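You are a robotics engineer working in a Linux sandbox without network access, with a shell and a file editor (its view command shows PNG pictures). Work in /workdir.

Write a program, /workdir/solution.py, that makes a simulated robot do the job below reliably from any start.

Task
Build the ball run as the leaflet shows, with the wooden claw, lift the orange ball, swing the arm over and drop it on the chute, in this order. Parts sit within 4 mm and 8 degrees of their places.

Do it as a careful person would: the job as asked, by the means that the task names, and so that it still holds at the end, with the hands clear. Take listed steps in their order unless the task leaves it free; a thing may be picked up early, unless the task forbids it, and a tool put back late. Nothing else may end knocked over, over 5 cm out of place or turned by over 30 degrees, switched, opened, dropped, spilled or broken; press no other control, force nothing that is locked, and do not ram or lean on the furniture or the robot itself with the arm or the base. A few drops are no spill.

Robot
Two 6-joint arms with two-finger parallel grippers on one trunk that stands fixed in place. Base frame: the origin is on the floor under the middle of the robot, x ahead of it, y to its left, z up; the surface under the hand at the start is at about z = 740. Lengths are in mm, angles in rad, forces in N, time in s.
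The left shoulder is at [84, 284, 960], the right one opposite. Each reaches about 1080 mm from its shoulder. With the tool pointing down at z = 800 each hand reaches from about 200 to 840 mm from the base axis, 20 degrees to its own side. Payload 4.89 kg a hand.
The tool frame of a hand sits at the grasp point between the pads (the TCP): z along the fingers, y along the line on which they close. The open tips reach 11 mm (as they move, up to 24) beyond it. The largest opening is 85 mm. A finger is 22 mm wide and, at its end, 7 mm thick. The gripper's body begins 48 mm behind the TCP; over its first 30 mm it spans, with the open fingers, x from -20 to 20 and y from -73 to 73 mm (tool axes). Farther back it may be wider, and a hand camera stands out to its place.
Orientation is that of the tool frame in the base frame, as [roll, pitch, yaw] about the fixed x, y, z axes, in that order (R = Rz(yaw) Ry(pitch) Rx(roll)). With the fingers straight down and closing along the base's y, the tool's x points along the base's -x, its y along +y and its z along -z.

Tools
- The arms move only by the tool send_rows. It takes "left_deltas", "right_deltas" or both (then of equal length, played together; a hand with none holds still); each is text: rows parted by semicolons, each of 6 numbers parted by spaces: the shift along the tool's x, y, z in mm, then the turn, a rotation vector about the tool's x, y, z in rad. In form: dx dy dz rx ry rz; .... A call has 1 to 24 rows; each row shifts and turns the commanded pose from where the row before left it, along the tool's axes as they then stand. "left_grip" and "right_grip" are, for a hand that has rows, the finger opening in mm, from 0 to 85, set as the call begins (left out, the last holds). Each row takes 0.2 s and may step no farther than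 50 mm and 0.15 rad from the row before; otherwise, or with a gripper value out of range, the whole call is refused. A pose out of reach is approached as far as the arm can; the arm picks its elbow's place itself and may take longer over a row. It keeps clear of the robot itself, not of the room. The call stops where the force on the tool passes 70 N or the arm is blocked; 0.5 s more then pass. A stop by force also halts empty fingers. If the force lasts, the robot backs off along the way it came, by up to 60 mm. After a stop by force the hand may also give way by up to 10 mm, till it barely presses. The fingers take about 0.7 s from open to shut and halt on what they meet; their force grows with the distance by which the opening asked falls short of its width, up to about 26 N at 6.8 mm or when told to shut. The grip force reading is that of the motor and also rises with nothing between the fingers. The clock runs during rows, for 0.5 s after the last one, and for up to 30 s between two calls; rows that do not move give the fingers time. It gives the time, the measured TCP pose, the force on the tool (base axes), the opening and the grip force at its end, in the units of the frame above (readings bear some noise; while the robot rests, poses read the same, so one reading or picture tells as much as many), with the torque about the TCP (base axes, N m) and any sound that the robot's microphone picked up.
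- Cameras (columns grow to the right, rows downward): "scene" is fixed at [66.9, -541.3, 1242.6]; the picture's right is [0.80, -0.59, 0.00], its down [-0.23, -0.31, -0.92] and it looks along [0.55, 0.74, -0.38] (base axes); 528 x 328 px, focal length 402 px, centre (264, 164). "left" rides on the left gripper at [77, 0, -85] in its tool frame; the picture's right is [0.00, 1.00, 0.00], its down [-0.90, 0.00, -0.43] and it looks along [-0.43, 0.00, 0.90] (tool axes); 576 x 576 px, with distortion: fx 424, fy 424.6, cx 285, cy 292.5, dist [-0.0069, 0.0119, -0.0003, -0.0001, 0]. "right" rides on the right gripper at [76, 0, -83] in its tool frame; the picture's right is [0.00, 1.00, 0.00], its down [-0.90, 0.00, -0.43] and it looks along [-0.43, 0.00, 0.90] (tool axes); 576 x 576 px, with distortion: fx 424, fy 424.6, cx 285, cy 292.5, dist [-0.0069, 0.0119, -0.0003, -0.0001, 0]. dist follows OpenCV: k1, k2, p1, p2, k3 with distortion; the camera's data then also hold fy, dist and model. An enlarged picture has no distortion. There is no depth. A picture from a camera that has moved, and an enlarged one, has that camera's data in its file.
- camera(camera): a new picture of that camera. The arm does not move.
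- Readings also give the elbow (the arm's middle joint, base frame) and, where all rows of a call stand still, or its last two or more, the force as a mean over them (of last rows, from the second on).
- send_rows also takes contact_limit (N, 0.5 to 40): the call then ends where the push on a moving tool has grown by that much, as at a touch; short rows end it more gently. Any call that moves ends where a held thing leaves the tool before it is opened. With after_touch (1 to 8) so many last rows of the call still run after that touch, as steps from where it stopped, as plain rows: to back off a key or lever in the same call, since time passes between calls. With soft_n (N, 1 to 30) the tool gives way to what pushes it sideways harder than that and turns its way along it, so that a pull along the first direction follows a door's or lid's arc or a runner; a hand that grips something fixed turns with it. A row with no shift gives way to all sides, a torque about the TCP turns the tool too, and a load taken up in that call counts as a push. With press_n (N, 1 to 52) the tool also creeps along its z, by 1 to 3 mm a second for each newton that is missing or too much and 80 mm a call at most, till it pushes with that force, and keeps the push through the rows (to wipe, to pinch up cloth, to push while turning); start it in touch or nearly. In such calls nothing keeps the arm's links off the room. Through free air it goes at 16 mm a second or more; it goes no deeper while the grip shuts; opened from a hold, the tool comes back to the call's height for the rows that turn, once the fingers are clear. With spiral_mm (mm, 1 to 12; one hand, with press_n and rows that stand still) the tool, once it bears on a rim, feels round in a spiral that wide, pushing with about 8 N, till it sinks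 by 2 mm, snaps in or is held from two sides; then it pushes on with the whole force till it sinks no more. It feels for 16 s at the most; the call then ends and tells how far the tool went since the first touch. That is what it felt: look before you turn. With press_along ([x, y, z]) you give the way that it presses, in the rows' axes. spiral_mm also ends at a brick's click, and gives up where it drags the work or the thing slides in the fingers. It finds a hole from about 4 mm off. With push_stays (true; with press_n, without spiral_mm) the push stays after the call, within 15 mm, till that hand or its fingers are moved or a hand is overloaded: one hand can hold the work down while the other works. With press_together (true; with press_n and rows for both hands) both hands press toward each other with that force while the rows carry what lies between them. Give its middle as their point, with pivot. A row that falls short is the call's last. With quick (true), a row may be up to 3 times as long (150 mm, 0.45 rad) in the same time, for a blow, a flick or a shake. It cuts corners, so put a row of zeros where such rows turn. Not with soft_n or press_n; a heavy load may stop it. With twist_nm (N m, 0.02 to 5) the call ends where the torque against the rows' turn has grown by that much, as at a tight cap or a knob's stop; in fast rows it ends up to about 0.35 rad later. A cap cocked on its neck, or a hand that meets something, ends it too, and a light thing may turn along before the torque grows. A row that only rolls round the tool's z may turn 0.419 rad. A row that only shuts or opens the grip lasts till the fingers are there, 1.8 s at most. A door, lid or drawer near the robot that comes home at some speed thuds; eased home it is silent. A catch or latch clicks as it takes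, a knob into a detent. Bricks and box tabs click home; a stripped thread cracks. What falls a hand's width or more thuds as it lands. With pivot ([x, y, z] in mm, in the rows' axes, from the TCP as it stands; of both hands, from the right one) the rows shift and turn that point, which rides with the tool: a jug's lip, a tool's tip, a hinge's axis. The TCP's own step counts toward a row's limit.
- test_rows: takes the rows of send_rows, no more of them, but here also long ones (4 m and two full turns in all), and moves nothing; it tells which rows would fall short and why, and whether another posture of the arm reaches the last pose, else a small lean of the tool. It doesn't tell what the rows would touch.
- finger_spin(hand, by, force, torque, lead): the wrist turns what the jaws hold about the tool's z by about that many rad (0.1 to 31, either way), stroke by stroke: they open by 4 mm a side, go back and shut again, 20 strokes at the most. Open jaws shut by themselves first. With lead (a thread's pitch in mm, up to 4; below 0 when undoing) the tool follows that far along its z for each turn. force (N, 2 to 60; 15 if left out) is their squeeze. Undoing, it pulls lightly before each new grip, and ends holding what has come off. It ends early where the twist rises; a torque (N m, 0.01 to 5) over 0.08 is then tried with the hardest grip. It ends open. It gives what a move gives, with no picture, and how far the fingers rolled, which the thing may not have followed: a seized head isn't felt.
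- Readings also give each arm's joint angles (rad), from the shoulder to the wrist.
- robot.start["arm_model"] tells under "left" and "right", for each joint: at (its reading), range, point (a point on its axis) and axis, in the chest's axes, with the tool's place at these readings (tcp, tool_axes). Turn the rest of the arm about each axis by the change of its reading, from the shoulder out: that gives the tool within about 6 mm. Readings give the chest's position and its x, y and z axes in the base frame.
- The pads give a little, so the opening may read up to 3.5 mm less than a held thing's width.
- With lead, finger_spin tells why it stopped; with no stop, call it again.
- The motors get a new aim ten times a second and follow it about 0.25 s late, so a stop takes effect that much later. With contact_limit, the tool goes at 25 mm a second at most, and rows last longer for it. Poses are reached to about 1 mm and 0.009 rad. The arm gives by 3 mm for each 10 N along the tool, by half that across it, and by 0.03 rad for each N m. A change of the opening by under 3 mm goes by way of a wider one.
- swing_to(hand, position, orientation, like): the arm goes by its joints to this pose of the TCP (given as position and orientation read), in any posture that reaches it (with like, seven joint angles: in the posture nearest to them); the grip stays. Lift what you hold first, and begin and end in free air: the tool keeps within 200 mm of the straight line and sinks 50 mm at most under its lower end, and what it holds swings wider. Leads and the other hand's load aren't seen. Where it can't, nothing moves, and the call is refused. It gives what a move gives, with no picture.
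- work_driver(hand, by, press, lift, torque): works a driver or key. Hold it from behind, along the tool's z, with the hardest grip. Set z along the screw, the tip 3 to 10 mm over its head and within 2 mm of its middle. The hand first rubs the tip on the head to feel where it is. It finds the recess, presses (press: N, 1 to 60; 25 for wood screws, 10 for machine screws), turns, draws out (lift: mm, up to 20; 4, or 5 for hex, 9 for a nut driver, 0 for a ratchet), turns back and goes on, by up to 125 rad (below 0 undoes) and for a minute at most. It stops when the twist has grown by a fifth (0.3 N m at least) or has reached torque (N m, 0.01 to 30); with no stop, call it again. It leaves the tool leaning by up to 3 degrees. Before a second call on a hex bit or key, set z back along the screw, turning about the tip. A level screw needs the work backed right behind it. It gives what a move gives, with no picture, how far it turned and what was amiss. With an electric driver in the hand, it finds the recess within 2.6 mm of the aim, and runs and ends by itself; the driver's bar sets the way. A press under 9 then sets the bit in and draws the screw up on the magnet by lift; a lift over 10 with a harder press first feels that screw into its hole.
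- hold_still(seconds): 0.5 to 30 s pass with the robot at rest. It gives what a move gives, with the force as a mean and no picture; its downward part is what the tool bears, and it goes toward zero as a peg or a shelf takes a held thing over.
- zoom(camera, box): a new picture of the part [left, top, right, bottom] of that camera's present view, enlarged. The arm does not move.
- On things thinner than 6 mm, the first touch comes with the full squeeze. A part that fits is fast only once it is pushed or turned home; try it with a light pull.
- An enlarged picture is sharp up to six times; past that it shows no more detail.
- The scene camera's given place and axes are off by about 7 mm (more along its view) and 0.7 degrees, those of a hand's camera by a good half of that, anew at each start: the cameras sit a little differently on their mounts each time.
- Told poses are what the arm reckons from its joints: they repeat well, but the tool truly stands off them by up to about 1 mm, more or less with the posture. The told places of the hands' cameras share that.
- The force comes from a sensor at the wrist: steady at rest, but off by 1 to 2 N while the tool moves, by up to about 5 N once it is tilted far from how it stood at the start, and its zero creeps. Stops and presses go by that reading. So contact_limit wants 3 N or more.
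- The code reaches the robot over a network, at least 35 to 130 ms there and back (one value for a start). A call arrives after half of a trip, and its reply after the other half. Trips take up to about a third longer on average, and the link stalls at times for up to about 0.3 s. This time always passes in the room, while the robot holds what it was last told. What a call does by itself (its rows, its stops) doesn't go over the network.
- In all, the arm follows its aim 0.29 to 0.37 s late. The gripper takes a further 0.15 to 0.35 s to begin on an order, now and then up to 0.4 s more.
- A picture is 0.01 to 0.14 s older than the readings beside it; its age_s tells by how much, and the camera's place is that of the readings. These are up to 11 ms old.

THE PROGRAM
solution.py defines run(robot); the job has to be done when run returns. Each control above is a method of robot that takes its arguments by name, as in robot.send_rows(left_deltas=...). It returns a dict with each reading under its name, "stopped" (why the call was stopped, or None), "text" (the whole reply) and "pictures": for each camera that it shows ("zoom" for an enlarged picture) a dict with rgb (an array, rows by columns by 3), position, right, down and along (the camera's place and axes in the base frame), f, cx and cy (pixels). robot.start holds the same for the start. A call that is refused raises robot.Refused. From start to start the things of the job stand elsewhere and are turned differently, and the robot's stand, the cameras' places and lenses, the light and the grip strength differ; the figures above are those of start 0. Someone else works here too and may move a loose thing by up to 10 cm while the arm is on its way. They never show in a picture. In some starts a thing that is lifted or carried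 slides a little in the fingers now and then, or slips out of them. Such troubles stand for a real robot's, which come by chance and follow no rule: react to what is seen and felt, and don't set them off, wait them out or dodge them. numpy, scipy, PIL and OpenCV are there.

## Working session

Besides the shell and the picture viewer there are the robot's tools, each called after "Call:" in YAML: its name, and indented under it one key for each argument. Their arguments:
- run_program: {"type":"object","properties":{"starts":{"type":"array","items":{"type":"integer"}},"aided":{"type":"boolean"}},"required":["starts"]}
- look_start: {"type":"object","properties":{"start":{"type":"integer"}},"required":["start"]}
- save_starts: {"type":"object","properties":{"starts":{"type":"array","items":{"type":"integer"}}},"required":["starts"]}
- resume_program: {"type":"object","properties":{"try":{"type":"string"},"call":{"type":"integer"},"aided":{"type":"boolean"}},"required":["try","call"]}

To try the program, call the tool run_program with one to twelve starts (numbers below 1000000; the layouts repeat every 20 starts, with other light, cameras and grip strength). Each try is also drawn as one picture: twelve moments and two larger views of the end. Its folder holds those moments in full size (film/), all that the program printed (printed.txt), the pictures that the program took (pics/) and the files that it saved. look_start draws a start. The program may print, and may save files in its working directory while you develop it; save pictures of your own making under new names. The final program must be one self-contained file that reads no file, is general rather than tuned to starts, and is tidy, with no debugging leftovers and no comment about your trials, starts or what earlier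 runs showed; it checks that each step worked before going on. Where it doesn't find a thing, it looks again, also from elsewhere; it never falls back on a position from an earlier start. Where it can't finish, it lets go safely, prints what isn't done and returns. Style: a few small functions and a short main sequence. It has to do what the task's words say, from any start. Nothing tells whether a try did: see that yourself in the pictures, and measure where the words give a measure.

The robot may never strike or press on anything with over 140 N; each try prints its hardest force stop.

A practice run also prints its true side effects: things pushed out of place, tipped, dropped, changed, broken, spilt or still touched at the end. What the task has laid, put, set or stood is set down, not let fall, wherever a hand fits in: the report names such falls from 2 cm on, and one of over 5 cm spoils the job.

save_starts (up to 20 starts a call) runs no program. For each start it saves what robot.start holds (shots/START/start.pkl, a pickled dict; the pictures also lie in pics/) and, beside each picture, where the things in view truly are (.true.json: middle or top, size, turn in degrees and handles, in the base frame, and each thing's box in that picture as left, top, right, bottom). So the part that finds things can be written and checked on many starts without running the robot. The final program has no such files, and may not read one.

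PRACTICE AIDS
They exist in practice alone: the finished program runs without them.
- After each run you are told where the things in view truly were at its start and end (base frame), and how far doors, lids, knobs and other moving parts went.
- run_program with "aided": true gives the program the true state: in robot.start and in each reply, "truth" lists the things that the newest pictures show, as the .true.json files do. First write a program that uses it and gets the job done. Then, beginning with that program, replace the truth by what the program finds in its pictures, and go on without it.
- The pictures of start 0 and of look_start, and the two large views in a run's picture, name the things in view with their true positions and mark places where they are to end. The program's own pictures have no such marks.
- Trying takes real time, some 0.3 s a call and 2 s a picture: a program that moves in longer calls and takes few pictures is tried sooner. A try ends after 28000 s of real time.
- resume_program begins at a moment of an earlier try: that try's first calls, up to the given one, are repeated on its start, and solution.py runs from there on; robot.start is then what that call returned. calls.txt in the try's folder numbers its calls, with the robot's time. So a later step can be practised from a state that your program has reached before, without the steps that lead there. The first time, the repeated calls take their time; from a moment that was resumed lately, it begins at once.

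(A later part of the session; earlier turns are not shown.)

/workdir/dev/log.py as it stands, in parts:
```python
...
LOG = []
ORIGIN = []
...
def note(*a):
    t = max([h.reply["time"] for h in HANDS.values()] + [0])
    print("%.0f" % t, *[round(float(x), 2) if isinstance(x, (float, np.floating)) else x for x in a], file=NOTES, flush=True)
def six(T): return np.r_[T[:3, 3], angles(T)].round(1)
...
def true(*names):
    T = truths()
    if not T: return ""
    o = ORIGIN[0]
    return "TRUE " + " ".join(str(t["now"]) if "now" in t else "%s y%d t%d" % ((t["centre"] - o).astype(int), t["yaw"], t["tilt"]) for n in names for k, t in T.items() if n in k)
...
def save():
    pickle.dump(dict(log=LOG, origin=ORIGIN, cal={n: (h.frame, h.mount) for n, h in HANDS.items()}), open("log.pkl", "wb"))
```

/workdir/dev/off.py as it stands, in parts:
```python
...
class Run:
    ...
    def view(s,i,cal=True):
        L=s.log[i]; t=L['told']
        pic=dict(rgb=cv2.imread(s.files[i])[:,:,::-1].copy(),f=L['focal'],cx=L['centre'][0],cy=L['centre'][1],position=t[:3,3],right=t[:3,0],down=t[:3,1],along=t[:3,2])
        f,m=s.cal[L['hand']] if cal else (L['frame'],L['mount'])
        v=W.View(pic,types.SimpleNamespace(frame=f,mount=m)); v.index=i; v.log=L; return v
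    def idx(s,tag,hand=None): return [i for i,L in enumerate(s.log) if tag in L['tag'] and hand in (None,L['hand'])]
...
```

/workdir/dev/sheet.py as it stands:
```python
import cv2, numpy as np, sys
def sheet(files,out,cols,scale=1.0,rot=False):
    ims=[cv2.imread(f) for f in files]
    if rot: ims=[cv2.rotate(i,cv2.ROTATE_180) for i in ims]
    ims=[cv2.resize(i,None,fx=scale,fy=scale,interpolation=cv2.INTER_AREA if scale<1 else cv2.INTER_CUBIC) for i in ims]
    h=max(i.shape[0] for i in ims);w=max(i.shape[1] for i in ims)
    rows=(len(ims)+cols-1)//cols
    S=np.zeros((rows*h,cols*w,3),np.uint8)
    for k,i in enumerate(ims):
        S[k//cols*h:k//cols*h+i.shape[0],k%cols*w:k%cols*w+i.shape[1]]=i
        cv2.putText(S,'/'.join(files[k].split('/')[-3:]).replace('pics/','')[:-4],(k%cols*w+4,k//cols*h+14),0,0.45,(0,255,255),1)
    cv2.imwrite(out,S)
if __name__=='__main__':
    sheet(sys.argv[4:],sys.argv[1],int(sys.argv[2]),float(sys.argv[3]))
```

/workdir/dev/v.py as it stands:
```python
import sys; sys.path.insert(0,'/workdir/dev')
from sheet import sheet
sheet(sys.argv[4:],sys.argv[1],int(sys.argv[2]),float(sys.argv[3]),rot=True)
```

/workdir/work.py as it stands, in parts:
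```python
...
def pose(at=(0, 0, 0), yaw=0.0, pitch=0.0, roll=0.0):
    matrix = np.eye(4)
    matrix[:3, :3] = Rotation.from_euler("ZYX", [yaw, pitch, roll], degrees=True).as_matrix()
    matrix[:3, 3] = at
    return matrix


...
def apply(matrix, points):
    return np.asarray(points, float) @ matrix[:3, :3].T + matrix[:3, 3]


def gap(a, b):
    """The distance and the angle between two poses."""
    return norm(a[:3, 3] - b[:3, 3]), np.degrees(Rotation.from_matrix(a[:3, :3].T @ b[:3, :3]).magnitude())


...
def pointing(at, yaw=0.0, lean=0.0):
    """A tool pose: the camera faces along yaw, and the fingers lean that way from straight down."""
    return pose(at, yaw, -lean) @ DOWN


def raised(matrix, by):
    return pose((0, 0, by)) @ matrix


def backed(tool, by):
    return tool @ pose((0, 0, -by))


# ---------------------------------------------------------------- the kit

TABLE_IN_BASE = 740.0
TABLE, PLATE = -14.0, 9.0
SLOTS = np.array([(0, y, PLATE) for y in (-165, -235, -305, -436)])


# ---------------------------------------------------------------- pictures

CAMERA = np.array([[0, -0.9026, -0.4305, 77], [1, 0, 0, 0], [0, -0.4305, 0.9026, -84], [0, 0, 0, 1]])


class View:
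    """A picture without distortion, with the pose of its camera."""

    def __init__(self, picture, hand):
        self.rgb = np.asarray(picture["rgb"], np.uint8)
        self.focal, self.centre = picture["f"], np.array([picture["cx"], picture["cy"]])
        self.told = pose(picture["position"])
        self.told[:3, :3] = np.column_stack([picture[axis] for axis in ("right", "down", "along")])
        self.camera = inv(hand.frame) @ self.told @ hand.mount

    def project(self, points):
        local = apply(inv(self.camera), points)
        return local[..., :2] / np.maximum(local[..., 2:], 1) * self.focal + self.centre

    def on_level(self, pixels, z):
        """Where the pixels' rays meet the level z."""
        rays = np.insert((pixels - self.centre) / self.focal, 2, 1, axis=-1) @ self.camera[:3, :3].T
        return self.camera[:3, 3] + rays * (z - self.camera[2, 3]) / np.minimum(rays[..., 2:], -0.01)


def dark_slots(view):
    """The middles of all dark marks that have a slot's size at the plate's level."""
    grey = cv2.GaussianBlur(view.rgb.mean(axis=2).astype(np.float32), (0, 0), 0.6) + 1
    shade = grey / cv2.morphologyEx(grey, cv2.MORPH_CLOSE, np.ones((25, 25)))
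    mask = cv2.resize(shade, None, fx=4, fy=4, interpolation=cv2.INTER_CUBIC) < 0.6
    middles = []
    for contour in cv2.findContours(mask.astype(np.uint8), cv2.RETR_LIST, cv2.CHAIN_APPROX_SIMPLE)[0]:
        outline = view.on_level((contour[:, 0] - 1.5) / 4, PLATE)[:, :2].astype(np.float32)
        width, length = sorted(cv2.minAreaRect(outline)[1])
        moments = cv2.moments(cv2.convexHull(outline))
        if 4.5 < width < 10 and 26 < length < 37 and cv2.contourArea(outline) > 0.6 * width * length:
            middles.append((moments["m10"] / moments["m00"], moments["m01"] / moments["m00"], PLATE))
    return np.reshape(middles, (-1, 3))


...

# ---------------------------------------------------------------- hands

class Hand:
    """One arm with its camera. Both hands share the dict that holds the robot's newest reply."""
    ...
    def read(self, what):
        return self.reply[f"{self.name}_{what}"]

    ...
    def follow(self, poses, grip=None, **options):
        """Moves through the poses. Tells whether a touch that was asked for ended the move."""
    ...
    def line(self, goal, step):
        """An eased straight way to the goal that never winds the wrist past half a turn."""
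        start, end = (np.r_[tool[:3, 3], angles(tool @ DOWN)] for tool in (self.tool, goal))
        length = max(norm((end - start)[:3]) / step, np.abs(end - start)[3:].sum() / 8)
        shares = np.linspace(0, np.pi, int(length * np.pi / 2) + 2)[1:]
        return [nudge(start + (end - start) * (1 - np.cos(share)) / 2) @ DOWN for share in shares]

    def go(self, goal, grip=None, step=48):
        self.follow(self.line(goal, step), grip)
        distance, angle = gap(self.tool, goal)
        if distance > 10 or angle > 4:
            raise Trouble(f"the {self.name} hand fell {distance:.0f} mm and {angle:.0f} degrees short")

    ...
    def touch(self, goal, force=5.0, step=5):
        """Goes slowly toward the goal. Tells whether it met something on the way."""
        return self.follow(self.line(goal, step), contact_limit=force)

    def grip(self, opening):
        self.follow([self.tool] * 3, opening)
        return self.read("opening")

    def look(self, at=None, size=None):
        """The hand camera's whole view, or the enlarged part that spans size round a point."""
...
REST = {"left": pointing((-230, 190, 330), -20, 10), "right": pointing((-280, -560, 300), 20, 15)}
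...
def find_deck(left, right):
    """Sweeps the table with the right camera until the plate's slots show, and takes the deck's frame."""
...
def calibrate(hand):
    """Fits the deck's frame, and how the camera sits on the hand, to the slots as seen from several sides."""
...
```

```bash
cd /workdir && cat > dev/t2.py <<'EOF'
def watch_pose(hand, at):
    offset, low, high = {"left": ((-170, 294), (-360, -200), (-130, 330)), "right": ((-260, -218), (-360, -680), (-130, -120))}[hand.name]
    eye = np.r_[np.clip(np.add(at[:2], offset), low, high), 390]
    x, y, z = at - eye
    tool = pointing(eye, np.degrees(np.arctan2(y, x)), np.degrees(np.arctan2(np.hypot(x, y), -z)) - 21)
    return tool @ pose(-CAMERA[:3, 3])
def watch(hand, at):
    goal = watch_pose(hand, np.array(at, float)); hand.follow(hand.line(goal, 48), 85)
    if gap(hand.tool, goal)[0] > 5: note("SHORT", hand.name, at, gap(hand.tool, goal))
def both(hands, at, size, what):
    at = np.array(at, float)
    for h in sorted(hands, key=lambda h: (h.tool[1, 3] - watch_pose(h, at)[1, 3]) * (1 if h.name == "left" else -1)): watch(h, at)
    for h in hands: h.look(at, size); LOG[-1]["tag"] = what
def where(name):
    for L in LOG[::-1]:
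        for k, t in L["truth"].items():
            if name in k: return t["centre"] - ORIGIN[0]
def main(robot):
    reply = dict(robot.start); left, right = hands = Hand(robot, "left", reply), Hand(robot, "right", reply)
    find_deck(left, right); note(six(right.frame), ORIGIN[0])
    left.go(REST["left"]); calibrate(right); right.go(REST["right"]); left.frame = right.frame; calibrate(left)
    both(hands, (-170, -220, 20), 2000, "wideA")
    both(hands, where("chute"), 260, "near chute")
    both(hands, (-170, 110, 20), 2000, "wideB")
    both(hands, where("roll"), 190, "near roll")
    both(hands, (-70, 0, 130), 330, "crane")
    rng = np.random.default_rng(int(robot.start["left_position"][0] * 10))
    for name, y0, top, slot in [("tall", -435, 85, 0), ("short", -380, 65, 2), ("backstop", -545, 98, 3)]:
        g = pointing((-3, 0, top - 3), 0, 22)
        home, place = pose((-155, y0, 0)), pose(SLOTS[slot] - (0, 0, 8.5))
        both(hands, (-155, y0, 45), 170, "rack " + name)
        watch(left, place[:3, 3] + (0, 0, 55))
        right.go(pointing((-158, y0, 200), 0, 22), grip=20)
        right.go(backed(home @ g, 70)); right.look((-155, y0, 45), 170); LOG[-1]["tag"] = "pre " + name
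        right.go(backed(home @ g, 30)); right.touch(home @ g); right.grip(0)
        try:
            right.go(raised(home @ g, 25), step=20)
            right.go(pose((-75, y0, 30)) @ g, step=30)
            right.go(pose((-75, place[1, 3], 50)) @ g, step=30)
            right.go(raised(place @ g, 30))
            for h in hands: h.look(place[:3, 3] + (0, 0, 75), 170); LOG[-1]["tag"] = "held " + name
            right.go(pose((rng.uniform(-100, -20), rng.uniform(y0, place[1, 3]), 50), 0, 0, rng.uniform(-8, 8)) @ g, step=30)
        except Trouble as e:
            note("TROUBLE", e, true(name))
        right.grip(60)
        t = right.tool.copy(); t[2, 3] = 200; right.go(t)
        both(hands, t[:3, 3] * (1, 1, 0), 2000, "wide " + name)
        both(hands, where(name), 170, "near " + name); note(name, true(name))
def run(robot):
    try: main(robot)
    finally: save()
EOF
cat work.py dev/log.py dev/t2.py > solution.py
```

```text
(no output)
```

Call:
run_program:
  starts: [33,25,47,34]
  aided: true

```text
start 33: the program ran to its end; ended at 209 s after 171 calls; force stops 0; side effects: none; picture: runs/010_start33/film.png
truly, at the start (base frame, mm): tall trestle middle [530.0, -305.0, 802.0], turned 0.0 degrees; middle trestle middle [530.0, -360.0, 797.0], turned 0.0 degrees; short trestle middle [530.0, -250.0, 793.0], turned 0.0 degrees; long card chute middle [436.0, 152.0, 762.0], turned -87.0 degrees; cloth tape roll middle [565.0, 341.0, 776.0], turned -147.0 degrees; green backstop middle [530.0, -415.0, 803.0], turned 0.0 degrees; wooden claw middle [548.0, 99.0, 910.0], turned to 0.0 degrees (shut 0.0, open 22.0); orange ball middle [515.0, 130.0, 804.0], turned 90.0 degrees; claw finger middle [533.0, 148.0, 910.0], turned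 to 0.0 degrees (shut 0.0, open 22.0); arm boom middle [645.0, 130.0, 905.0], turned to 34.8 degrees (shut 0.0, open 35.0); arm turret middle [685.0, 130.0, 796.0], turned to 0.0 degrees (shut 0.0, open 90.0); arm deck middle [610.0, -70.0, 765.0], turned -90.0 degrees; orange t-shirt middle [862.0, 351.0, 1085.0], its own corners (two of the hem, then the upper outer ends) [[835.0, 393.0, 1051.0], [872.0, 354.0, 1051.0], [838.0, 242.0, 1051.0], [828.0, 320.0, 1051.0]], the middle of its top edge [847.0, 329.0, 1120.0], 16% lying open; purple t-shirt middle [868.0, -400.0, 1085.0], its own corners (two of the hem, then the upper outer ends) [[919.0, -411.0, 1052.0], [913.0, -374.0, 1051.0], [841.0, -341.0, 1051.0], [874.0, -512.0, 1057.0]], the middle of its top edge [819.0, -413.0, 1051.0], 17% lying open; course plate middle [685.0, -160.0, 761.0], turned -90.0 degrees; ball run leaflet middle [884.0, -47.0, 873.0], turned -90.0 degrees
truly, at the end (base frame, mm): tall trestle middle [662.0, -137.0, 811.0], turned 0.0 degrees; middle trestle middle [530.0, -360.0, 797.0], turned 0.0 degrees; short trestle middle [588.0, -180.0, 757.0], turned 80.0 degrees; long card chute middle [436.0, 152.0, 762.0], turned -87.0 degrees; cloth tape roll middle [565.0, 341.0, 776.0], turned -147.0 degrees; green backstop middle [661.0, -376.0, 803.0], turned 0.0 degrees; wooden claw middle [548.0, 99.0, 910.0], turned to 0.1 degrees (shut 0.0, open 22.0); orange ball middle [515.0, 130.0, 804.0], turned 90.0 degrees; claw finger middle [533.0, 148.0, 909.0], turned to 0.1 degrees (shut 0.0, open 22.0); arm boom middle [644.0, 130.0, 905.0], turned to 34.7 degrees (shut 0.0, open 35.0); course plate middle [685.0, -160.0, 761.0], turned -90.0 degrees; arm deck middle [610.0, -70.0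, 765.0], turned -90.0 degrees; purple t-shirt middle [868.0, -400.0, 1085.0], its own corners (two of the hem, then the upper outer ends) [[919.0, -411.0, 1052.0], [913.0, -374.0, 1051.0], [841.0, -341.0, 1051.0], [874.0, -512.0, 1057.0]], the middle of its top edge [819.0, -413.0, 1051.0], 17% lying open; arm turret middle [685.0, 130.0, 796.0], turned to 0.0 degrees (shut 0.0, open 90.0); ball run leaflet middle [884.0, -47.0, 873.0], turned -90.0 degrees
truly, parts that move: wooden claw turns from 0 (shut) to 22 (open) degrees: 0 at the start, 0 to 0.1 on the way, 0.1 at the end; claw finger turns from 0 (shut) to 22 (open) degrees: 0 at the start, 0 to 0.1 on the way, 0.1 at the end; arm boom turns from 0 (shut) to 35 (open) degrees: 34.8 at the start, 34.7 to 34.8 on the way, 34.7 at the end; arm turret turns from 0 (shut) to 90 (open) degrees: 0 at the start, 0 to 0 on the way, 0 at the end

start 25: the program ran to its end; ended at 218 s after 171 calls; force stops 0; side effects: none; picture: runs/010_start25/film.png
truly, at the start (base frame, mm): tall trestle middle [580.0, -255.0, 802.0], turned 0.0 degrees; middle trestle middle [580.0, -310.0, 797.0], turned 0.0 degrees; short trestle middle [580.0, -200.0, 793.0], turned 0.0 degrees; long card chute middle [537.0, -73.0, 771.0], turned -3.0 degrees; cloth tape roll middle [545.0, 390.0, 776.0], turned -172.0 degrees; green backstop middle [580.0, -365.0, 803.0], turned 0.0 degrees; wooden claw middle [598.0, 149.0, 910.0], turned to 0.0 degrees (shut 0.0, open 22.0); orange ball middle [565.0, 180.0, 804.0], turned 90.0 degrees; claw finger middle [583.0, 198.0, 910.0], turned to 0.0 degrees (shut 0.0, open 22.0); arm boom middle [695.0, 180.0, 905.0], turned to 34.8 degrees (shut 0.0, open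 35.0); arm turret middle [735.0, 180.0, 796.0], turned to 0.0 degrees (shut 0.0, open 90.0); purple t-shirt middle [918.0, -350.0, 1085.0], its own corners (two of the hem, then the upper outer ends) [[969.0, -361.0, 1052.0], [963.0, -324.0, 1051.0], [891.0, -291.0, 1051.0], [924.0, -462.0, 1057.0]], the middle of its top edge [869.0, -363.0, 1051.0], 17% lying open; arm deck middle [660.0, -20.0, 765.0], turned -90.0 degrees; course plate middle [735.0, -110.0, 761.0], turned -90.0 degrees
truly, at the end (base frame, mm): tall trestle middle [691.0, -87.0, 766.0], turned 1.0 degrees; middle trestle middle [580.0, -310.0, 797.0], turned 0.0 degrees; short trestle middle [659.0, -146.0, 793.0], turned -1.0 degrees; long card chute middle [537.0, -72.0, 771.0], turned -3.0 degrees; cloth tape roll middle [545.0, 390.0, 776.0], turned -172.0 degrees; green backstop middle [674.0, -344.0, 803.0], turned 0.0 degrees; wooden claw middle [598.0, 149.0, 910.0], turned to 0.1 degrees (shut 0.0, open 22.0); orange ball middle [565.0, 180.0, 804.0], turned 90.0 degrees; claw finger middle [583.0, 198.0, 909.0], turned to 0.1 degrees (shut 0.0, open 22.0); arm boom middle [694.0, 180.0, 905.0], turned to 34.7 degrees (shut 0.0, open 35.0); arm deck middle [660.0, -20.0, 765.0], turned -90.0 degrees; course plate middle [735.0, -110.0, 761.0], turned -90.0 degrees; purple t-shirt middle [918.0, -350.0, 1085.0], its own corners (two of the hem, then the upper outer ends) [[969.0, -361.0, 1052.0], [963.0, -324.0, 1051.0], [891.0, -291.0, 1051.0], [924.0, -462.0, 1057.0]], the middle of its top edge [869.0, -363.0, 1051.0], 17% lying open
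truly, parts that move: wooden claw turns from 0 (shut) to 22 (open) degrees: 0 at the start, 0 to 0.1 on the way, 0.1 at the end; claw finger turns from 0 (shut) to 22 (open) degrees: 0 at the start, 0 to 0.1 on the way, 0.1 at the end; arm boom turns from 0 (shut) to 35 (open) degrees: 34.8 at the start, 34.7 to 34.8 on the way, 34.7 at the end; arm turret turns from 0 (shut) to 90 (open) degrees: 0 at the start, 0 to 0 on the way, 0 at the end

start 47: the program ran to its end; ended at 214 s after 171 calls; force stops 0; side effects: none; picture: runs/010_start47/film.png
truly, at the start (base frame, mm): tall trestle middle [730.0, -305.0, 802.0], turned 0.0 degrees; middle trestle middle [730.0, -360.0, 797.0], turned 0.0 degrees; short trestle middle [730.0, -250.0, 793.0], turned 0.0 degrees; long card chute middle [761.0, -40.0, 772.0], turned -96.0 degrees; cloth tape roll middle [696.0, 277.0, 778.0], turned -122.0 degrees; green backstop middle [730.0, -415.0, 803.0], turned 0.0 degrees; wooden claw middle [748.0, 99.0, 910.0], turned to 0.0 degrees (shut 0.0, open 22.0); orange ball middle [715.0, 130.0, 804.0], turned 90.0 degrees; claw finger middle [733.0, 148.0, 910.0], turned to 0.0 degrees (shut 0.0, open 22.0); arm boom middle [845.0, 130.0, 905.0], turned to 34.8 degrees (shut 0.0, open 35.0)
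truly, at the end (base frame, mm): tall trestle middle [855.0, -120.0, 811.0], turned 1.0 degrees; middle trestle middle [730.0, -360.0, 797.0], turned 0.0 degrees; short trestle middle [763.0, -212.0, 768.0], turned 124.0 degrees; long card chute middle [761.0, -40.0, 772.0], turned -96.0 degrees; cloth tape roll middle [696.0, 277.0, 778.0], turned -123.0 degrees; green backstop middle [857.0, -275.0, 770.0], turned 4.0 degrees; wooden claw middle [748.0, 99.0, 909.0], turned to 0.1 degrees (shut 0.0, open 22.0); orange ball middle [715.0, 130.0, 804.0], turned 90.0 degrees; claw finger middle [732.0, 148.0, 909.0], turned to 0.1 degrees (shut 0.0, open 22.0); arm boom middle [844.0, 130.0, 905.0], turned to 34.6 degrees (shut 0.0, open 35.0); arm deck middle [810.0, -70.0, 765.0], turned -90.0 degrees; course plate middle [885.0, -160.0, 761.0], turned -90.0 degrees; arm turret middle [885.0, 130.0, 796.0], turned to 0.0 degrees (shut 0.0, open 90.0); purple t-shirt middle [1068.0, -400.0, 1085.0], its own corners (two of the hem, then the upper outer ends) [[1119.0, -411.0, 1052.0], [1113.0, -374.0, 1051.0], [1041.0, -341.0, 1051.0], [1074.0, -512.0, 1057.0]], the middle of its top edge [1019.0, -413.0, 1051.0], 17% lying open; ball run leaflet middle [1085.0, -70.0, 873.0], turned -90.0 degrees
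truly, parts that move: wooden claw turns from 0 (shut) to 22 (open) degrees: 0 at the start, 0 to 0.1 on the way, 0.1 at the end; claw finger turns from 0 (shut) to 22 (open) degrees: 0 at the start, 0 to 0.1 on the way, 0.1 at the end; arm boom turns from 0 (shut) to 35 (open) degrees: 34.8 at the start, 34.6 to 34.8 on the way, 34.6 at the end; arm turret turns from 0 (shut) to 90 (open) degrees: 0 at the start, 0 to 0 on the way, 0 at the end

start 34: the program ran to its end; ended at 219 s after 171 calls; force stops 0; side effects: none; picture: runs/010_start34/film.png
truly, at the start (base frame, mm): tall trestle middle [580.0, -155.0, 802.0], turned 0.0 degrees; middle trestle middle [580.0, -210.0, 797.0], turned 0.0 degrees; short trestle middle [580.0, -100.0, 793.0], turned 0.0 degrees; long card chute middle [482.0, 24.0, 765.0], turned 70.0 degrees; cloth tape roll middle [651.0, 416.0, 778.0], turned 70.0 degrees; green backstop middle [580.0, -265.0, 803.0], turned 0.0 degrees; wooden claw middle [598.0, 249.0, 910.0], turned to 0.0 degrees (shut 0.0, open 22.0); orange ball middle [565.0, 280.0, 804.0], turned 90.0 degrees; claw finger middle [583.0, 298.0, 910.0], turned to 0.0 degrees (shut 0.0, open 22.0); arm boom middle [695.0, 280.0, 905.0], turned to 34.8 degrees (shut 0.0, open 35.0); purple t-shirt middle [918.0, -250.0, 1085.0], its own corners (two of the hem, then the upper outer ends) [[969.0, -261.0, 1052.0], [963.0, -224.0, 1051.0], [891.0, -191.0, 1051.0], [924.0, -362.0, 1057.0]], the middle of its top edge [869.0, -263.0, 1051.0], 17% lying open; orange t-shirt middle [912.0, 501.0, 1085.0], its own corners (two of the hem, then the upper outer ends) [[885.0, 543.0, 1051.0], [922.0, 504.0, 1051.0], [888.0, 392.0, 1051.0],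 [878.0, 470.0, 1051.0]], the middle of its top edge [897.0, 479.0, 1120.0], 16% lying open; arm turret middle [735.0, 280.0, 796.0], turned to 0.0 degrees (shut 0.0, open 90.0); course plate middle [735.0, -10.0, 761.0], turned -90.0 degrees; arm deck middle [660.0, 80.0, 765.0], turned -90.0 degrees
truly, at the end (base frame, mm): tall trestle middle [696.0, 31.0, 766.0], turned 0.0 degrees; middle trestle middle [580.0, -210.0, 797.0], turned 0.0 degrees; short trestle middle [643.0, -52.0, 793.0], turned -2.0 degrees; long card chute middle [481.0, 25.0, 765.0], turned 70.0 degrees; cloth tape roll middle [651.0, 416.0, 778.0], turned 70.0 degrees; green backstop middle [654.0, -201.0, 803.0], turned 0.0 degrees; wooden claw middle [598.0, 249.0, 910.0], turned to 0.1 degrees (shut 0.0, open 22.0); orange ball middle [565.0, 280.0, 804.0], turned 90.0 degrees; claw finger middle [583.0, 298.0, 909.0], turned to 0.1 degrees (shut 0.0, open 22.0); arm boom middle [694.0, 280.0, 905.0], turned to 34.6 degrees (shut 0.0, open 35.0); arm deck middle [660.0, 80.0, 765.0], turned -90.0 degrees; course plate middle [735.0, -10.0, 761.0], turned -90.0 degrees
truly, parts that move: wooden claw turns from 0 (shut) to 22 (open) degrees: 0 at the start, 0 to 0.1 on the way, 0.1 at the end; claw finger turns from 0 (shut) to 22 (open) degrees: 0 at the start, 0 to 0.1 on the way, 0.1 at the end; arm boom turns from 0 (shut) to 35 (open) degrees: 34.8 at the start, 34.6 to 34.8 on the way, 34.6 at the end; arm turret turns from 0 (shut) to 90 (open) degrees: 0 at the start, 0 to 0 on the way, 0 at the end
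```

```bash
cd /workdir; cat runs/010_*/notes.txt; python dev/v.py /tmp/a.png 6 0.52 $(ls runs/010_start25/pics/*_zoom.png | tail -n +10 | head -24)
```

```text
6 [740.  177.7 754.   -0.8   0.    0. ] [735. 180. 754.]
25 calib right 16 0.18 [-0.7  -2.63 -0.76 -0.6   0.47 -0.16] [733.91 180.78 753.79] 0.07
47 calib left 16 0.22 [ 4.64  0.75 13.39  0.13 -0.04 -0.  ] [734.49 180.78 754.74] -0.04
132 tall TRUE [ -44 -267   12] y1 t90
175 short TRUE [ -76 -326   39] y-1 t1
218 backstop TRUE [ -61 -524   49] y0 t0
6 [675.6 131.2 754.    0.2   0.    0. ] [685. 130. 754.]
24 calib right 16 0.13 [-2.57  3.44  2.38  0.2  -0.04 -0.45] [685.5  129.65 754.01] 0.03
45 calib left 16 0.2 [ 1.22 -4.98 -5.43 -0.    0.32 -0.23] [685.71 130.11 753.06] 0.01
126 tall TRUE [ -23 -267   57] y0 t0
168 short TRUE [ -97 -310    3] y80 t90
209 backstop TRUE [ -24 -506   49] y0 t0
5 [733.5 289.4 754.   -0.    0.    0. ] [735. 280. 754.]
25 calib right 16 0.15 [-4.17  1.76 -2.05 -0.27 -0.45  0.01] [734.53 281.43 754.02] 0.04
47 calib left 16 0.07 [ 0.1   1.97  1.63 -0.04 -0.09 -0.1 ] [735.21 281.11 754.48] -0.01
133 tall TRUE [ -39 -303   57] y1 t0
176 short TRUE [ -92 -332   39] y-2 t0
219 backstop TRUE [ -81 -481   49] y0 t0
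6 [879.3 125.4 754.    0.2   0.    0. ] [885. 130. 754.]
27 calib right 16 0.15 [ 1.81  1.3  -0.08  0.3   0.09 -0.02] [885.15 129.81 753.07] -0.2
48 calib left 16 0.16 [ 2.66  0.78  7.75 -0.52  0.09  0.36] [884.11 129.78 753.77] -0.22
130 tall TRUE [ -30 -247   58] y1 t3
173 short TRUE [-103 -367   41] y1 t62
214 backstop TRUE [ -28 -405   16] y4 t87
```

View /tmp/a.png

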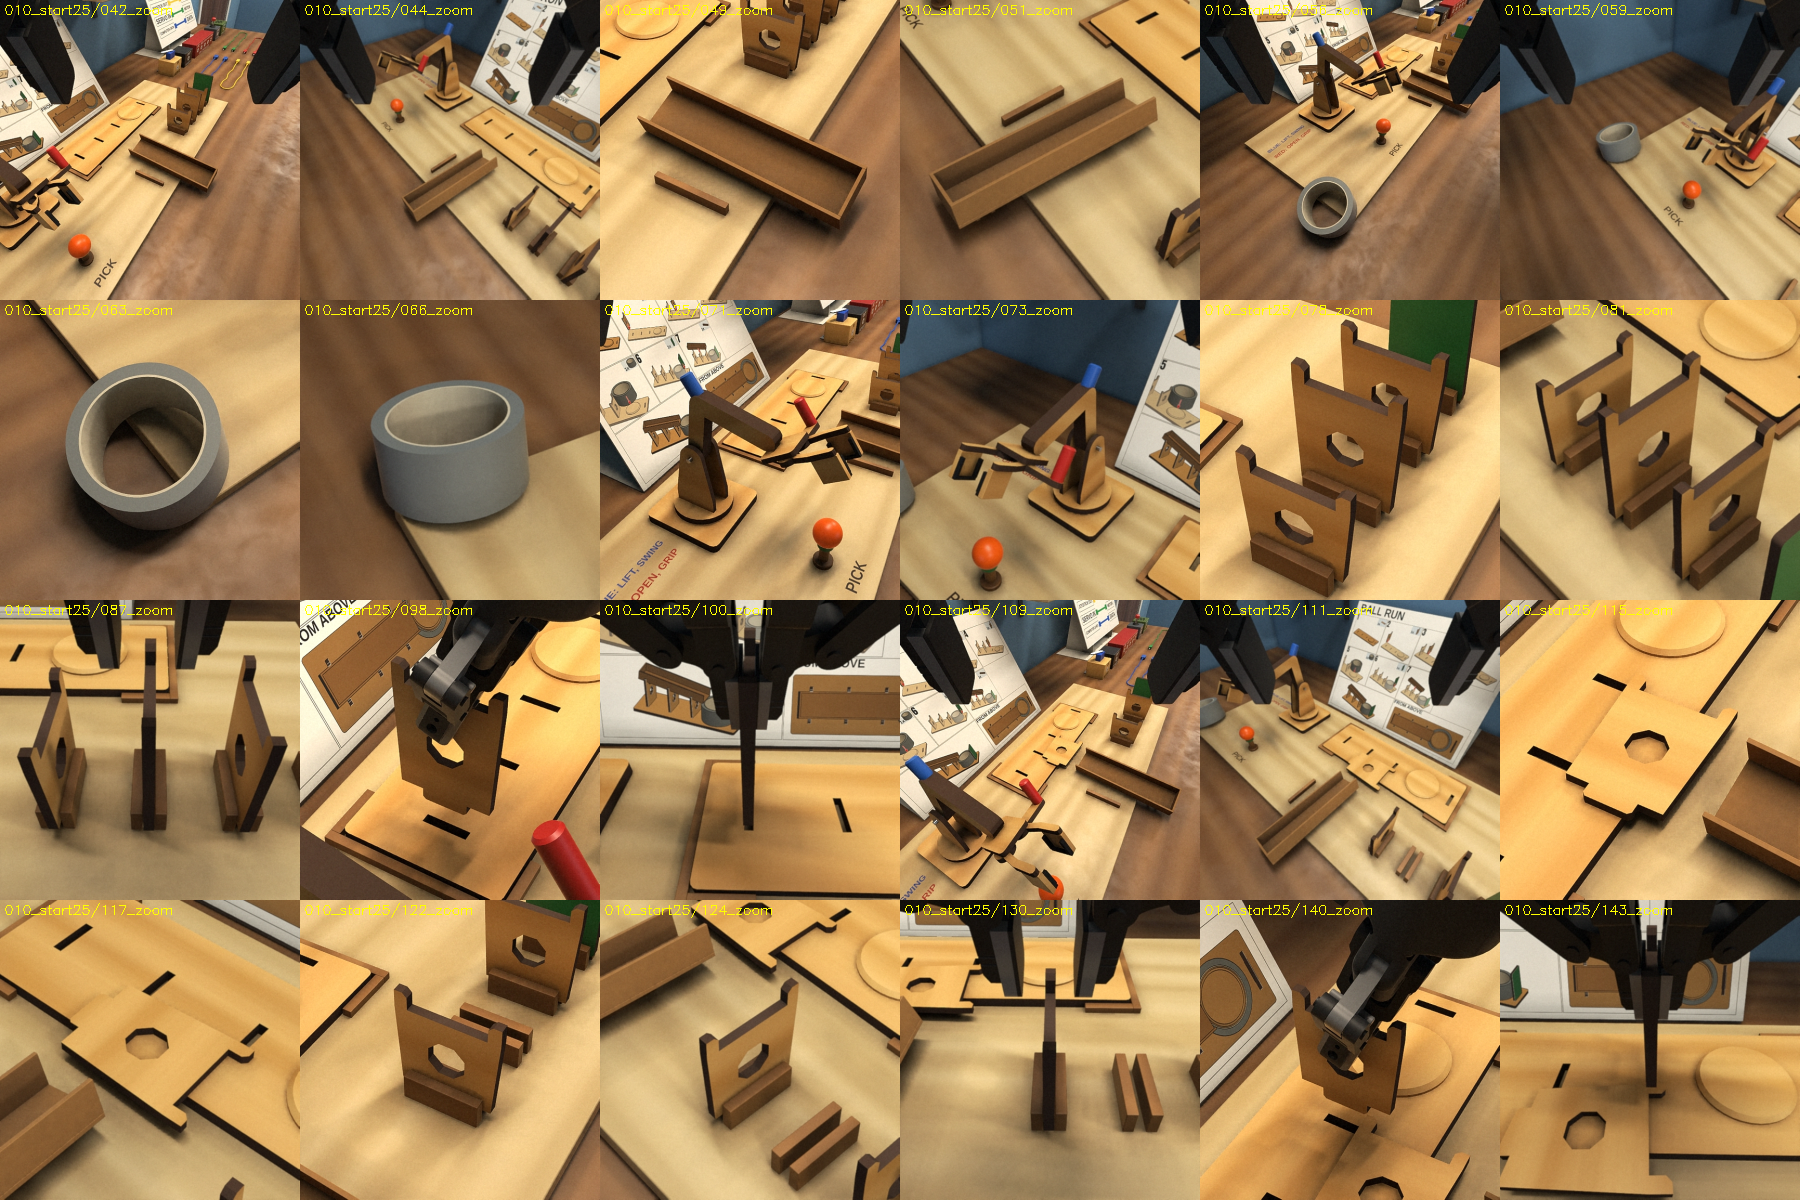

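```bash
cd /workdir && python - <<'EOF'
s=open('work.py').read()
old=s[s.index('# ---------------------------------------------------------------- the kit'):s.index('# ---------------------------------------------------------------- pictures')]
new='''# ---------------------------------------------------------------- the kit

TABLE_IN_BASE = 740.0
TABLE, PLATE = -14.0, 9.0
SLOTS = np.array([(0, y, PLATE) for y in (-165, -235, -305, -436)])
RIDGE, GROOVE, CURVE = (1, 2, 0), (2, 2, 0), (1, 1, 0)


def prism(outline, length, place, smooth=False):
    """Samples of the edges of an outline, given anticlockwise, drawn out along z.

    Each holds its point, its direction, its two faces' normals, and how many of these face a camera that sees it.
    """
    up = np.array([0, 0, 1.0])
    corners = np.insert(np.array(outline, float), 2, 0, axis=1)
    normals = np.cross(np.roll(corners, -1, axis=0) - corners, up)
    samples = []
    for a, b, before, side in zip(corners, np.roll(corners, -1, axis=0), np.roll(normals, 1, axis=0), normals):
        kind = CURVE if smooth else RIDGE if np.cross(before, side)[2] > 0 else GROOVE
        half = up * length / 2
        for start, end, *faces in [(a + half, b + half, side, up, RIDGE), (a - half, b - half, side, -up, RIDGE),
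                                   (a - half, a + half, side, before, kind)]:
            count = int(norm(end - start) / 3 + 0.7)
            samples += [(start + (end - start) * (k + 0.5) / count, (end - start) / norm(end - start), *faces)
                        for k in range(count)]
    samples = np.array(samples)
    samples[:, :4] = samples[:, :4] @ place[:3, :3].T
    samples[:, 0] += place[:3, 3]
    return samples


def circle(radius, corners=32):
    turns = np.arange(corners) * 2 * np.pi / corners
    return radius * np.c_[np.cos(turns), np.sin(turns)]


def mirrored(half):
    return [*half, *((-x, y) for x, y in half[::-1])]


def board_edges(height, side):
    return prism(mirrored([(13, 0), (15, 2), (15, 8.5), *side]), 6, pose((0, 0, -height / 2), roll=90))


def trestle_edges(top):
    side = [(30, 8.5), (34, top - 12), (34, top), (28.75, top), (25.75, top - 3), (25.75, top - 12)]
    return np.r_[board_edges(top, side), prism(circle(12, 8)[::-1], 6, pose((0, 0, -2), roll=90))]


def roll_edges():
    return np.r_[prism(circle(48), 48, pose(), smooth=True), prism(circle(38.7)[::-1], 48, pose(), smooth=True)]


def chute_edges():
    channel = prism(mirrored([(25, -25), (25, 0), (22, 0), (22, -22)]), 200, pose((0, 0, 16.5), 90, 0, 90))
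    end_wall = prism(mirrored([(25, -25), (25, 0)]), 3, pose((-98.5, 0, 16.5), 90, 0, 90))
    return np.r_[channel[channel[:, 0, 0] > -97], end_wall]


class Part:
    """A part of the run. Its frame sits in its middle."""

    def __init__(self, name, edges, place, rests):
        self.name, self.edges, self.place, self.rests = name, RANDOM.permutation(edges), place, rests
        self.points = self.edges[:, 0]
        self.half = np.abs(self.points).max(axis=0)


RANDOM = np.random.default_rng(0)
BOARD_RESTS = [pose(), pose(roll=90), pose(roll=55)]
PARTS = [Part("tall trestle", trestle_edges(97), pose((0, -165, 49)), BOARD_RESTS),
         Part("middle trestle", trestle_edges(87), pose((0, -235, 44)), BOARD_RESTS),
         Part("short trestle", trestle_edges(77), pose((0, -305, 39)), BOARD_RESTS),
         Part("tape roll", roll_edges(), pose((0, -375, 33)), [pose()]),
         Part("backstop", board_edges(98.5, [(28, 8.5), (28, 98.5)]), pose((0, -436, 49.7)), BOARD_RESTS),
         Part("chute", chute_edges(), pose((0, -245, 99.8), -90, 8.13) @ pose((0, 0, -16.5)),
              [pose(), pose(pitch=14), pose(pitch=-14)])]


'''
s=s.replace(old,new)
s=s.replace('''

def dark_slots(view):''','''
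    @cached_property
    def edges(self):
        """Thin edges, from 0 to 1 by their contrast, in one layer for each of the DIRECTIONS."""
        image = cv2.GaussianBlur(np.sqrt(self.rgb + np.float32(8)), (0, 0), 0.8) @ np.float32([0.4, 0.4, 0.2])
        du, dv = (cv2.Sobel(image, -1, *order) for order in ((1, 0), (0, 1)))
        ridge = cv2.Canny(np.int16(du * 100), np.int16(dv * 100), 40, 70, L2gradient=True) > 0
        du, dv = du[ridge], dv[ridge]
        turns = np.arctan2(du, -dv) - np.arange(DIRECTIONS)[:, None] * np.pi / DIRECTIONS
        layers = np.zeros((DIRECTIONS, *image.shape), np.float32)
        layers[:, ridge] = np.cos(turns) ** 20 * np.tanh(np.hypot(du, dv) / 1.5)
        return layers

    def nearness(self, blur):
        """For each direction, how much nearer each pixel is to such an edge than its surroundings are."""
        near = [np.minimum(cv2.GaussianBlur(layer, (0, 0), blur) * blur * 2.5, 1.1) for layer in self.edges]
        return np.array([layer - cv2.blur(layer, (int(blur * 6) * 2 + 1,) * 2) for layer in near])


def dark_slots(view):''')
s=s.replace('''[0, 0, 0, 1]])


class View''','''[0, 0, 0, 1]])
DIRECTIONS = 12


class View''')
s=s.replace('''# ---------------------------------------------------------------- hands
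''','''# ---------------------------------------------------------------- matching parts to pictures

def support(edges, poses, view, nearness):
    """For each pose, the share of the edges that the view bears out."""
    local = np.float32(inv(view.camera) @ poses)
    turn, shift = local[:, :3, :3], local[:, :3, 3:]
    point, direction, *faces, kind = np.float32(edges).transpose(1, 2, 0)
    (x, y, z), (dx, dy, dz) = (turn @ point + shift).swapaxes(0, 1), (turn @ direction).swapaxes(0, 1)
    eye = -(turn * shift).sum(axis=1)
    facing = sum(eye @ normal > (point * normal).sum(axis=0) for normal in faces)
    u, v = x / np.maximum(z, 1), y / np.maximum(z, 1)
    du, dv = dx - u * dz, dy - v * dz
    layer = np.int32(np.arctan2(dv, du) * (DIRECTIONS / np.pi) + DIRECTIONS + 0.5) % DIRECTIONS
    column, row = (np.int32(w * view.focal + float(centre + 0.5)) for w, centre in zip((u, v), view.centre))
    inside = (np.minimum(column, row) >= 0) & (np.maximum(column, row) < len(view.rgb))
    weight = np.sqrt(du * du + dv * dv) * ((facing >= kind[0]) & (facing <= kind[1]))
    borne = nearness[layer, row * inside, column * inside] * inside
    return (borne * weight).sum(axis=1) / (weight.sum(axis=1) + 1)


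def scorer(part, views, near, blur):
    """A function that rates poses of the part, forgiving misses of about blur."""
    edges = part.edges[:int(100 + 250 / blur)]
    fields = [view.nearness(max(blur * view.focal / norm(view.camera[:3, 3] - near), 1.0)) for view in views]

    def score(poses):
        chunks = np.array_split(poses.reshape(-1, 4, 4), poses.size // 16000 + 1)
        shares = [np.concatenate([support(edges, chunk, *pair) for chunk in chunks]) for pair in zip(views, fields)]
        return np.mean(shares, axis=0).reshape(poses.shape[:-2])
    return score


def small_moves(six):
    moves = np.tile(np.eye(4), (*six.shape[:-1], 1, 1))
    moves[..., :3, :3] = Rotation.from_rotvec(six[..., 3:].reshape(-1, 3)).as_matrix().reshape(*six.shape[:-1], 3, 3)
    moves[..., :3, 3] = six[..., :3]
    return moves


def refine(part, views, poses, blurs=(4, 2.5, 1.5, 0.9, 0.5)):
    """Lets each pose climb to where the views bear it out, ever more sharply. Gives the best and its support."""
    levers = np.sqrt((part.points ** 2).sum(axis=1).mean() - (part.points ** 2).mean(axis=0))
    for blur in blurs:
        score = scorer(part, views, poses[0, :3, 3], blur)
        for spread in (1.5, 1.2, 1, 0.8, 0.6, 0.5):
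            steps = RANDOM.normal(0, blur * spread, (len(poses), 48, 6)) / np.r_[1, 1, 1, levers]
            best = np.argsort(-score(poses[:, None] @ small_moves(steps)))[:, :5, None]
            poses = poses @ small_moves(np.take_along_axis(steps, best, axis=1).mean(axis=1))
        poses = poses[np.argsort(-score(poses))[:len(poses) // 3 + 4]]
    return poses[0], float(score(poses[0]))


def search(part, views, near, reach):
    """Tries the part all round a point, in each way that it can rest."""
    steps = np.arange(-reach, reach + 1, 9)
    spots = small_moves(np.array([(near[0] + x, near[1] + y, 0, 0, 0, 0) for x, y in product(steps, steps)]))
    score, found = scorer(part, views, near, 5), []
    for rest, yaw in product(part.rests, range(0, 360, 12)):
        poses = spots @ pose((0, 0, 2 - apply(rest, part.points)[:, 2].min()), yaw) @ rest
        shares = score(poses).reshape(len(steps), -1)
        peaks = np.ravel(shares == cv2.dilate(shares, np.ones((3, 3))))
        found += zip(shares.ravel()[peaks], poses[peaks])
    return refine(part, views, np.array([at for _, at in sorted(found, key=lambda pair: -pair[0])[:240]]))


# ---------------------------------------------------------------- hands
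''')
open('work.py','w').write(s)
EOF
cat >> dev/off.py <<'EOF'
def part(n): return [p for p in PARTS if n in p.name][0]
def draw(v,p=None,T=None,sc=1.0,txt=''):
    im=cv2.resize(v.rgb[:,:,::-1],None,fx=sc,fy=sc,interpolation=cv2.INTER_CUBIC if sc>1 else cv2.INTER_AREA).copy()
    if p is not None and T is not None:
        e=p.edges; eye=apply(inv(T),v.camera[:3,3]); f=sum(((eye-e[:,0])*e[:,k]).sum(1)>0 for k in (2,3)); ok=(f>=e[:,4,0])&(f<=e[:,4,1])
        for u in v.project(apply(T,e[ok,0])): cv2.circle(im,tuple(np.clip(np.round(((u+.5)*sc-.5)*16),-1e6,1e6).astype(int).tolist()),12,(255,255,0),-1,cv2.LINE_AA,4)
    im=cv2.rotate(im,cv2.ROTATE_180); cv2.putText(im,txt,(4,14),0,.45,(0,255,0),1); return im
def tile(ims,cols,out='/tmp/a.png'):
    ims=list(ims)+[np.zeros_like(ims[0])]*(-len(ims)%cols)
    cv2.imwrite(out,np.vstack([np.hstack(ims[i:i+cols]) for i in range(0,len(ims),cols)]))
def tilt(T): return np.degrees(np.arccos(np.clip(T[2,2],-1,1)))
EOF
cat > /tmp/p1.py <<'EOF'
import sys,time; sys.path.insert(0,'/workdir/dev')
from off import *
ims=[]
for d in sys.argv[1:]:
    r=Run(d)
    for n,w in [('chute','wideA'),('roll','wideB'),('tall','wide tall'),('short','wide short'),('backstop','wide backstop')]:
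        p=part(n); vs=[r.view(i) for i in r.idx(w)]; ns=[r.view(i) for i in r.idx('near '+n)]; tr=r.true(ns[1].index,n)
        near=np.array({'wideA':(-170,-220,20),'wideB':(-170,110,20)}.get(w,(-80,-350,20)),float)
        t=time.time(); T,s=search(p,vs,near,250); t1=time.time()-t
        T2,s2=refine(p,ns,np.array([T]*12)); t2=time.time()-t-t1
        print(d[-2:],n,six(T),'%.2f'%s,six(T2),'%.2f tilt %.0f'%(s2,tilt(T2)),'true',*tr,'t %.1f %.1f'%(t1,t2))
        ims+=[draw(v,p,T2,.6) for v in ns]
tile(ims,5)
EOF
python /tmp/p1.py runs/010_start25 runs/010_start47
```

```text
25 chute [-198.3 -252.5   16.3   -3.2   -1.   -18.5] 0.38 [-198.1 -252.5   17.4   -3.3   -1.   -18.4] 0.45 tilt 18 true [-198. -253.   17.] -3.0 19 t 4.8 0.6
25 roll [-190.3  209.9   22.6  148.4    8.9   14.1] 0.38 [-190.2  210.    23.   165.2    3.8   15.3] 0.37 tilt 16 true [-190.  210.   22.] -172.0 16 t 2.7 0.7
25 tall [ -44.1 -266.9   12.1    1.2   -0.3   89.6] 0.27 [ -43.9 -266.8   12.5    1.5   -0.6   90.5] 0.29 tilt 90 true [ -44. -267.   12.] 1.0 90 t 4.6 0.7
25 short [ -76.4 -326.2   38.8  179.1    1.1    0.2] 0.33 [ -76.3 -325.8   39.1  179.3    0.9   -0. ] 0.44 tilt 1 true [ -76. -326.   39.] -1.0 1 t 5.0 0.7
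25 backstop [ -62.  -523.6   48.9 -179.4    0.2    0.1] 0.42 [ -61.5 -523.3   50.   179.6   -0.     0. ] 0.51 tilt 0 true [ -61. -524.   49.] 0.0 0 t 4.2 0.6
47 chute [-121.7 -174.5   11.9  -96.9   -1.8   -3.3] 0.39 [-124.8 -170.3   18.5  -95.9   -0.5   -3.8] 0.46 tilt 4 true [-124. -170.   18.] -96.0 4 t 4.8 0.6
47 roll [-190.9  146.7   24.5  144.3   -0.6    0.3] 0.37 [-190.3  146.6   24.4  147.3   -0.     0.8] 0.35 tilt 1 true [-189.  147.   24.] -122.0 0 t 3.0 0.7
47 tall [ -30.4 -247.1   57.  -179.5    0.     3.5] 0.32 [ -30.2 -246.7   57.7 -179.1   -0.1    3.3] 0.47 tilt 3 true [ -30. -247.   58.] 1.0 3 t 4.9 0.7
47 short [-155.4 -490.8   47.9 -179.9   -1.1    0.5] 0.30 [-156.7 -484.4   54.4 -177.1   -4.6  -16.2] 0.08 tilt 17 true [-103. -367.   41.] 1.0 62 t 5.0 0.7
47 backstop [ -27.4 -405.1   15.5 -175.7    4.4   87.4] 0.38 [ -27.8 -405.2   15.9 -176.2    4.5   87.1] 0.42 tilt 87 true [ -28. -405.   16.] 4.0 87 t 4.5 0.7
```

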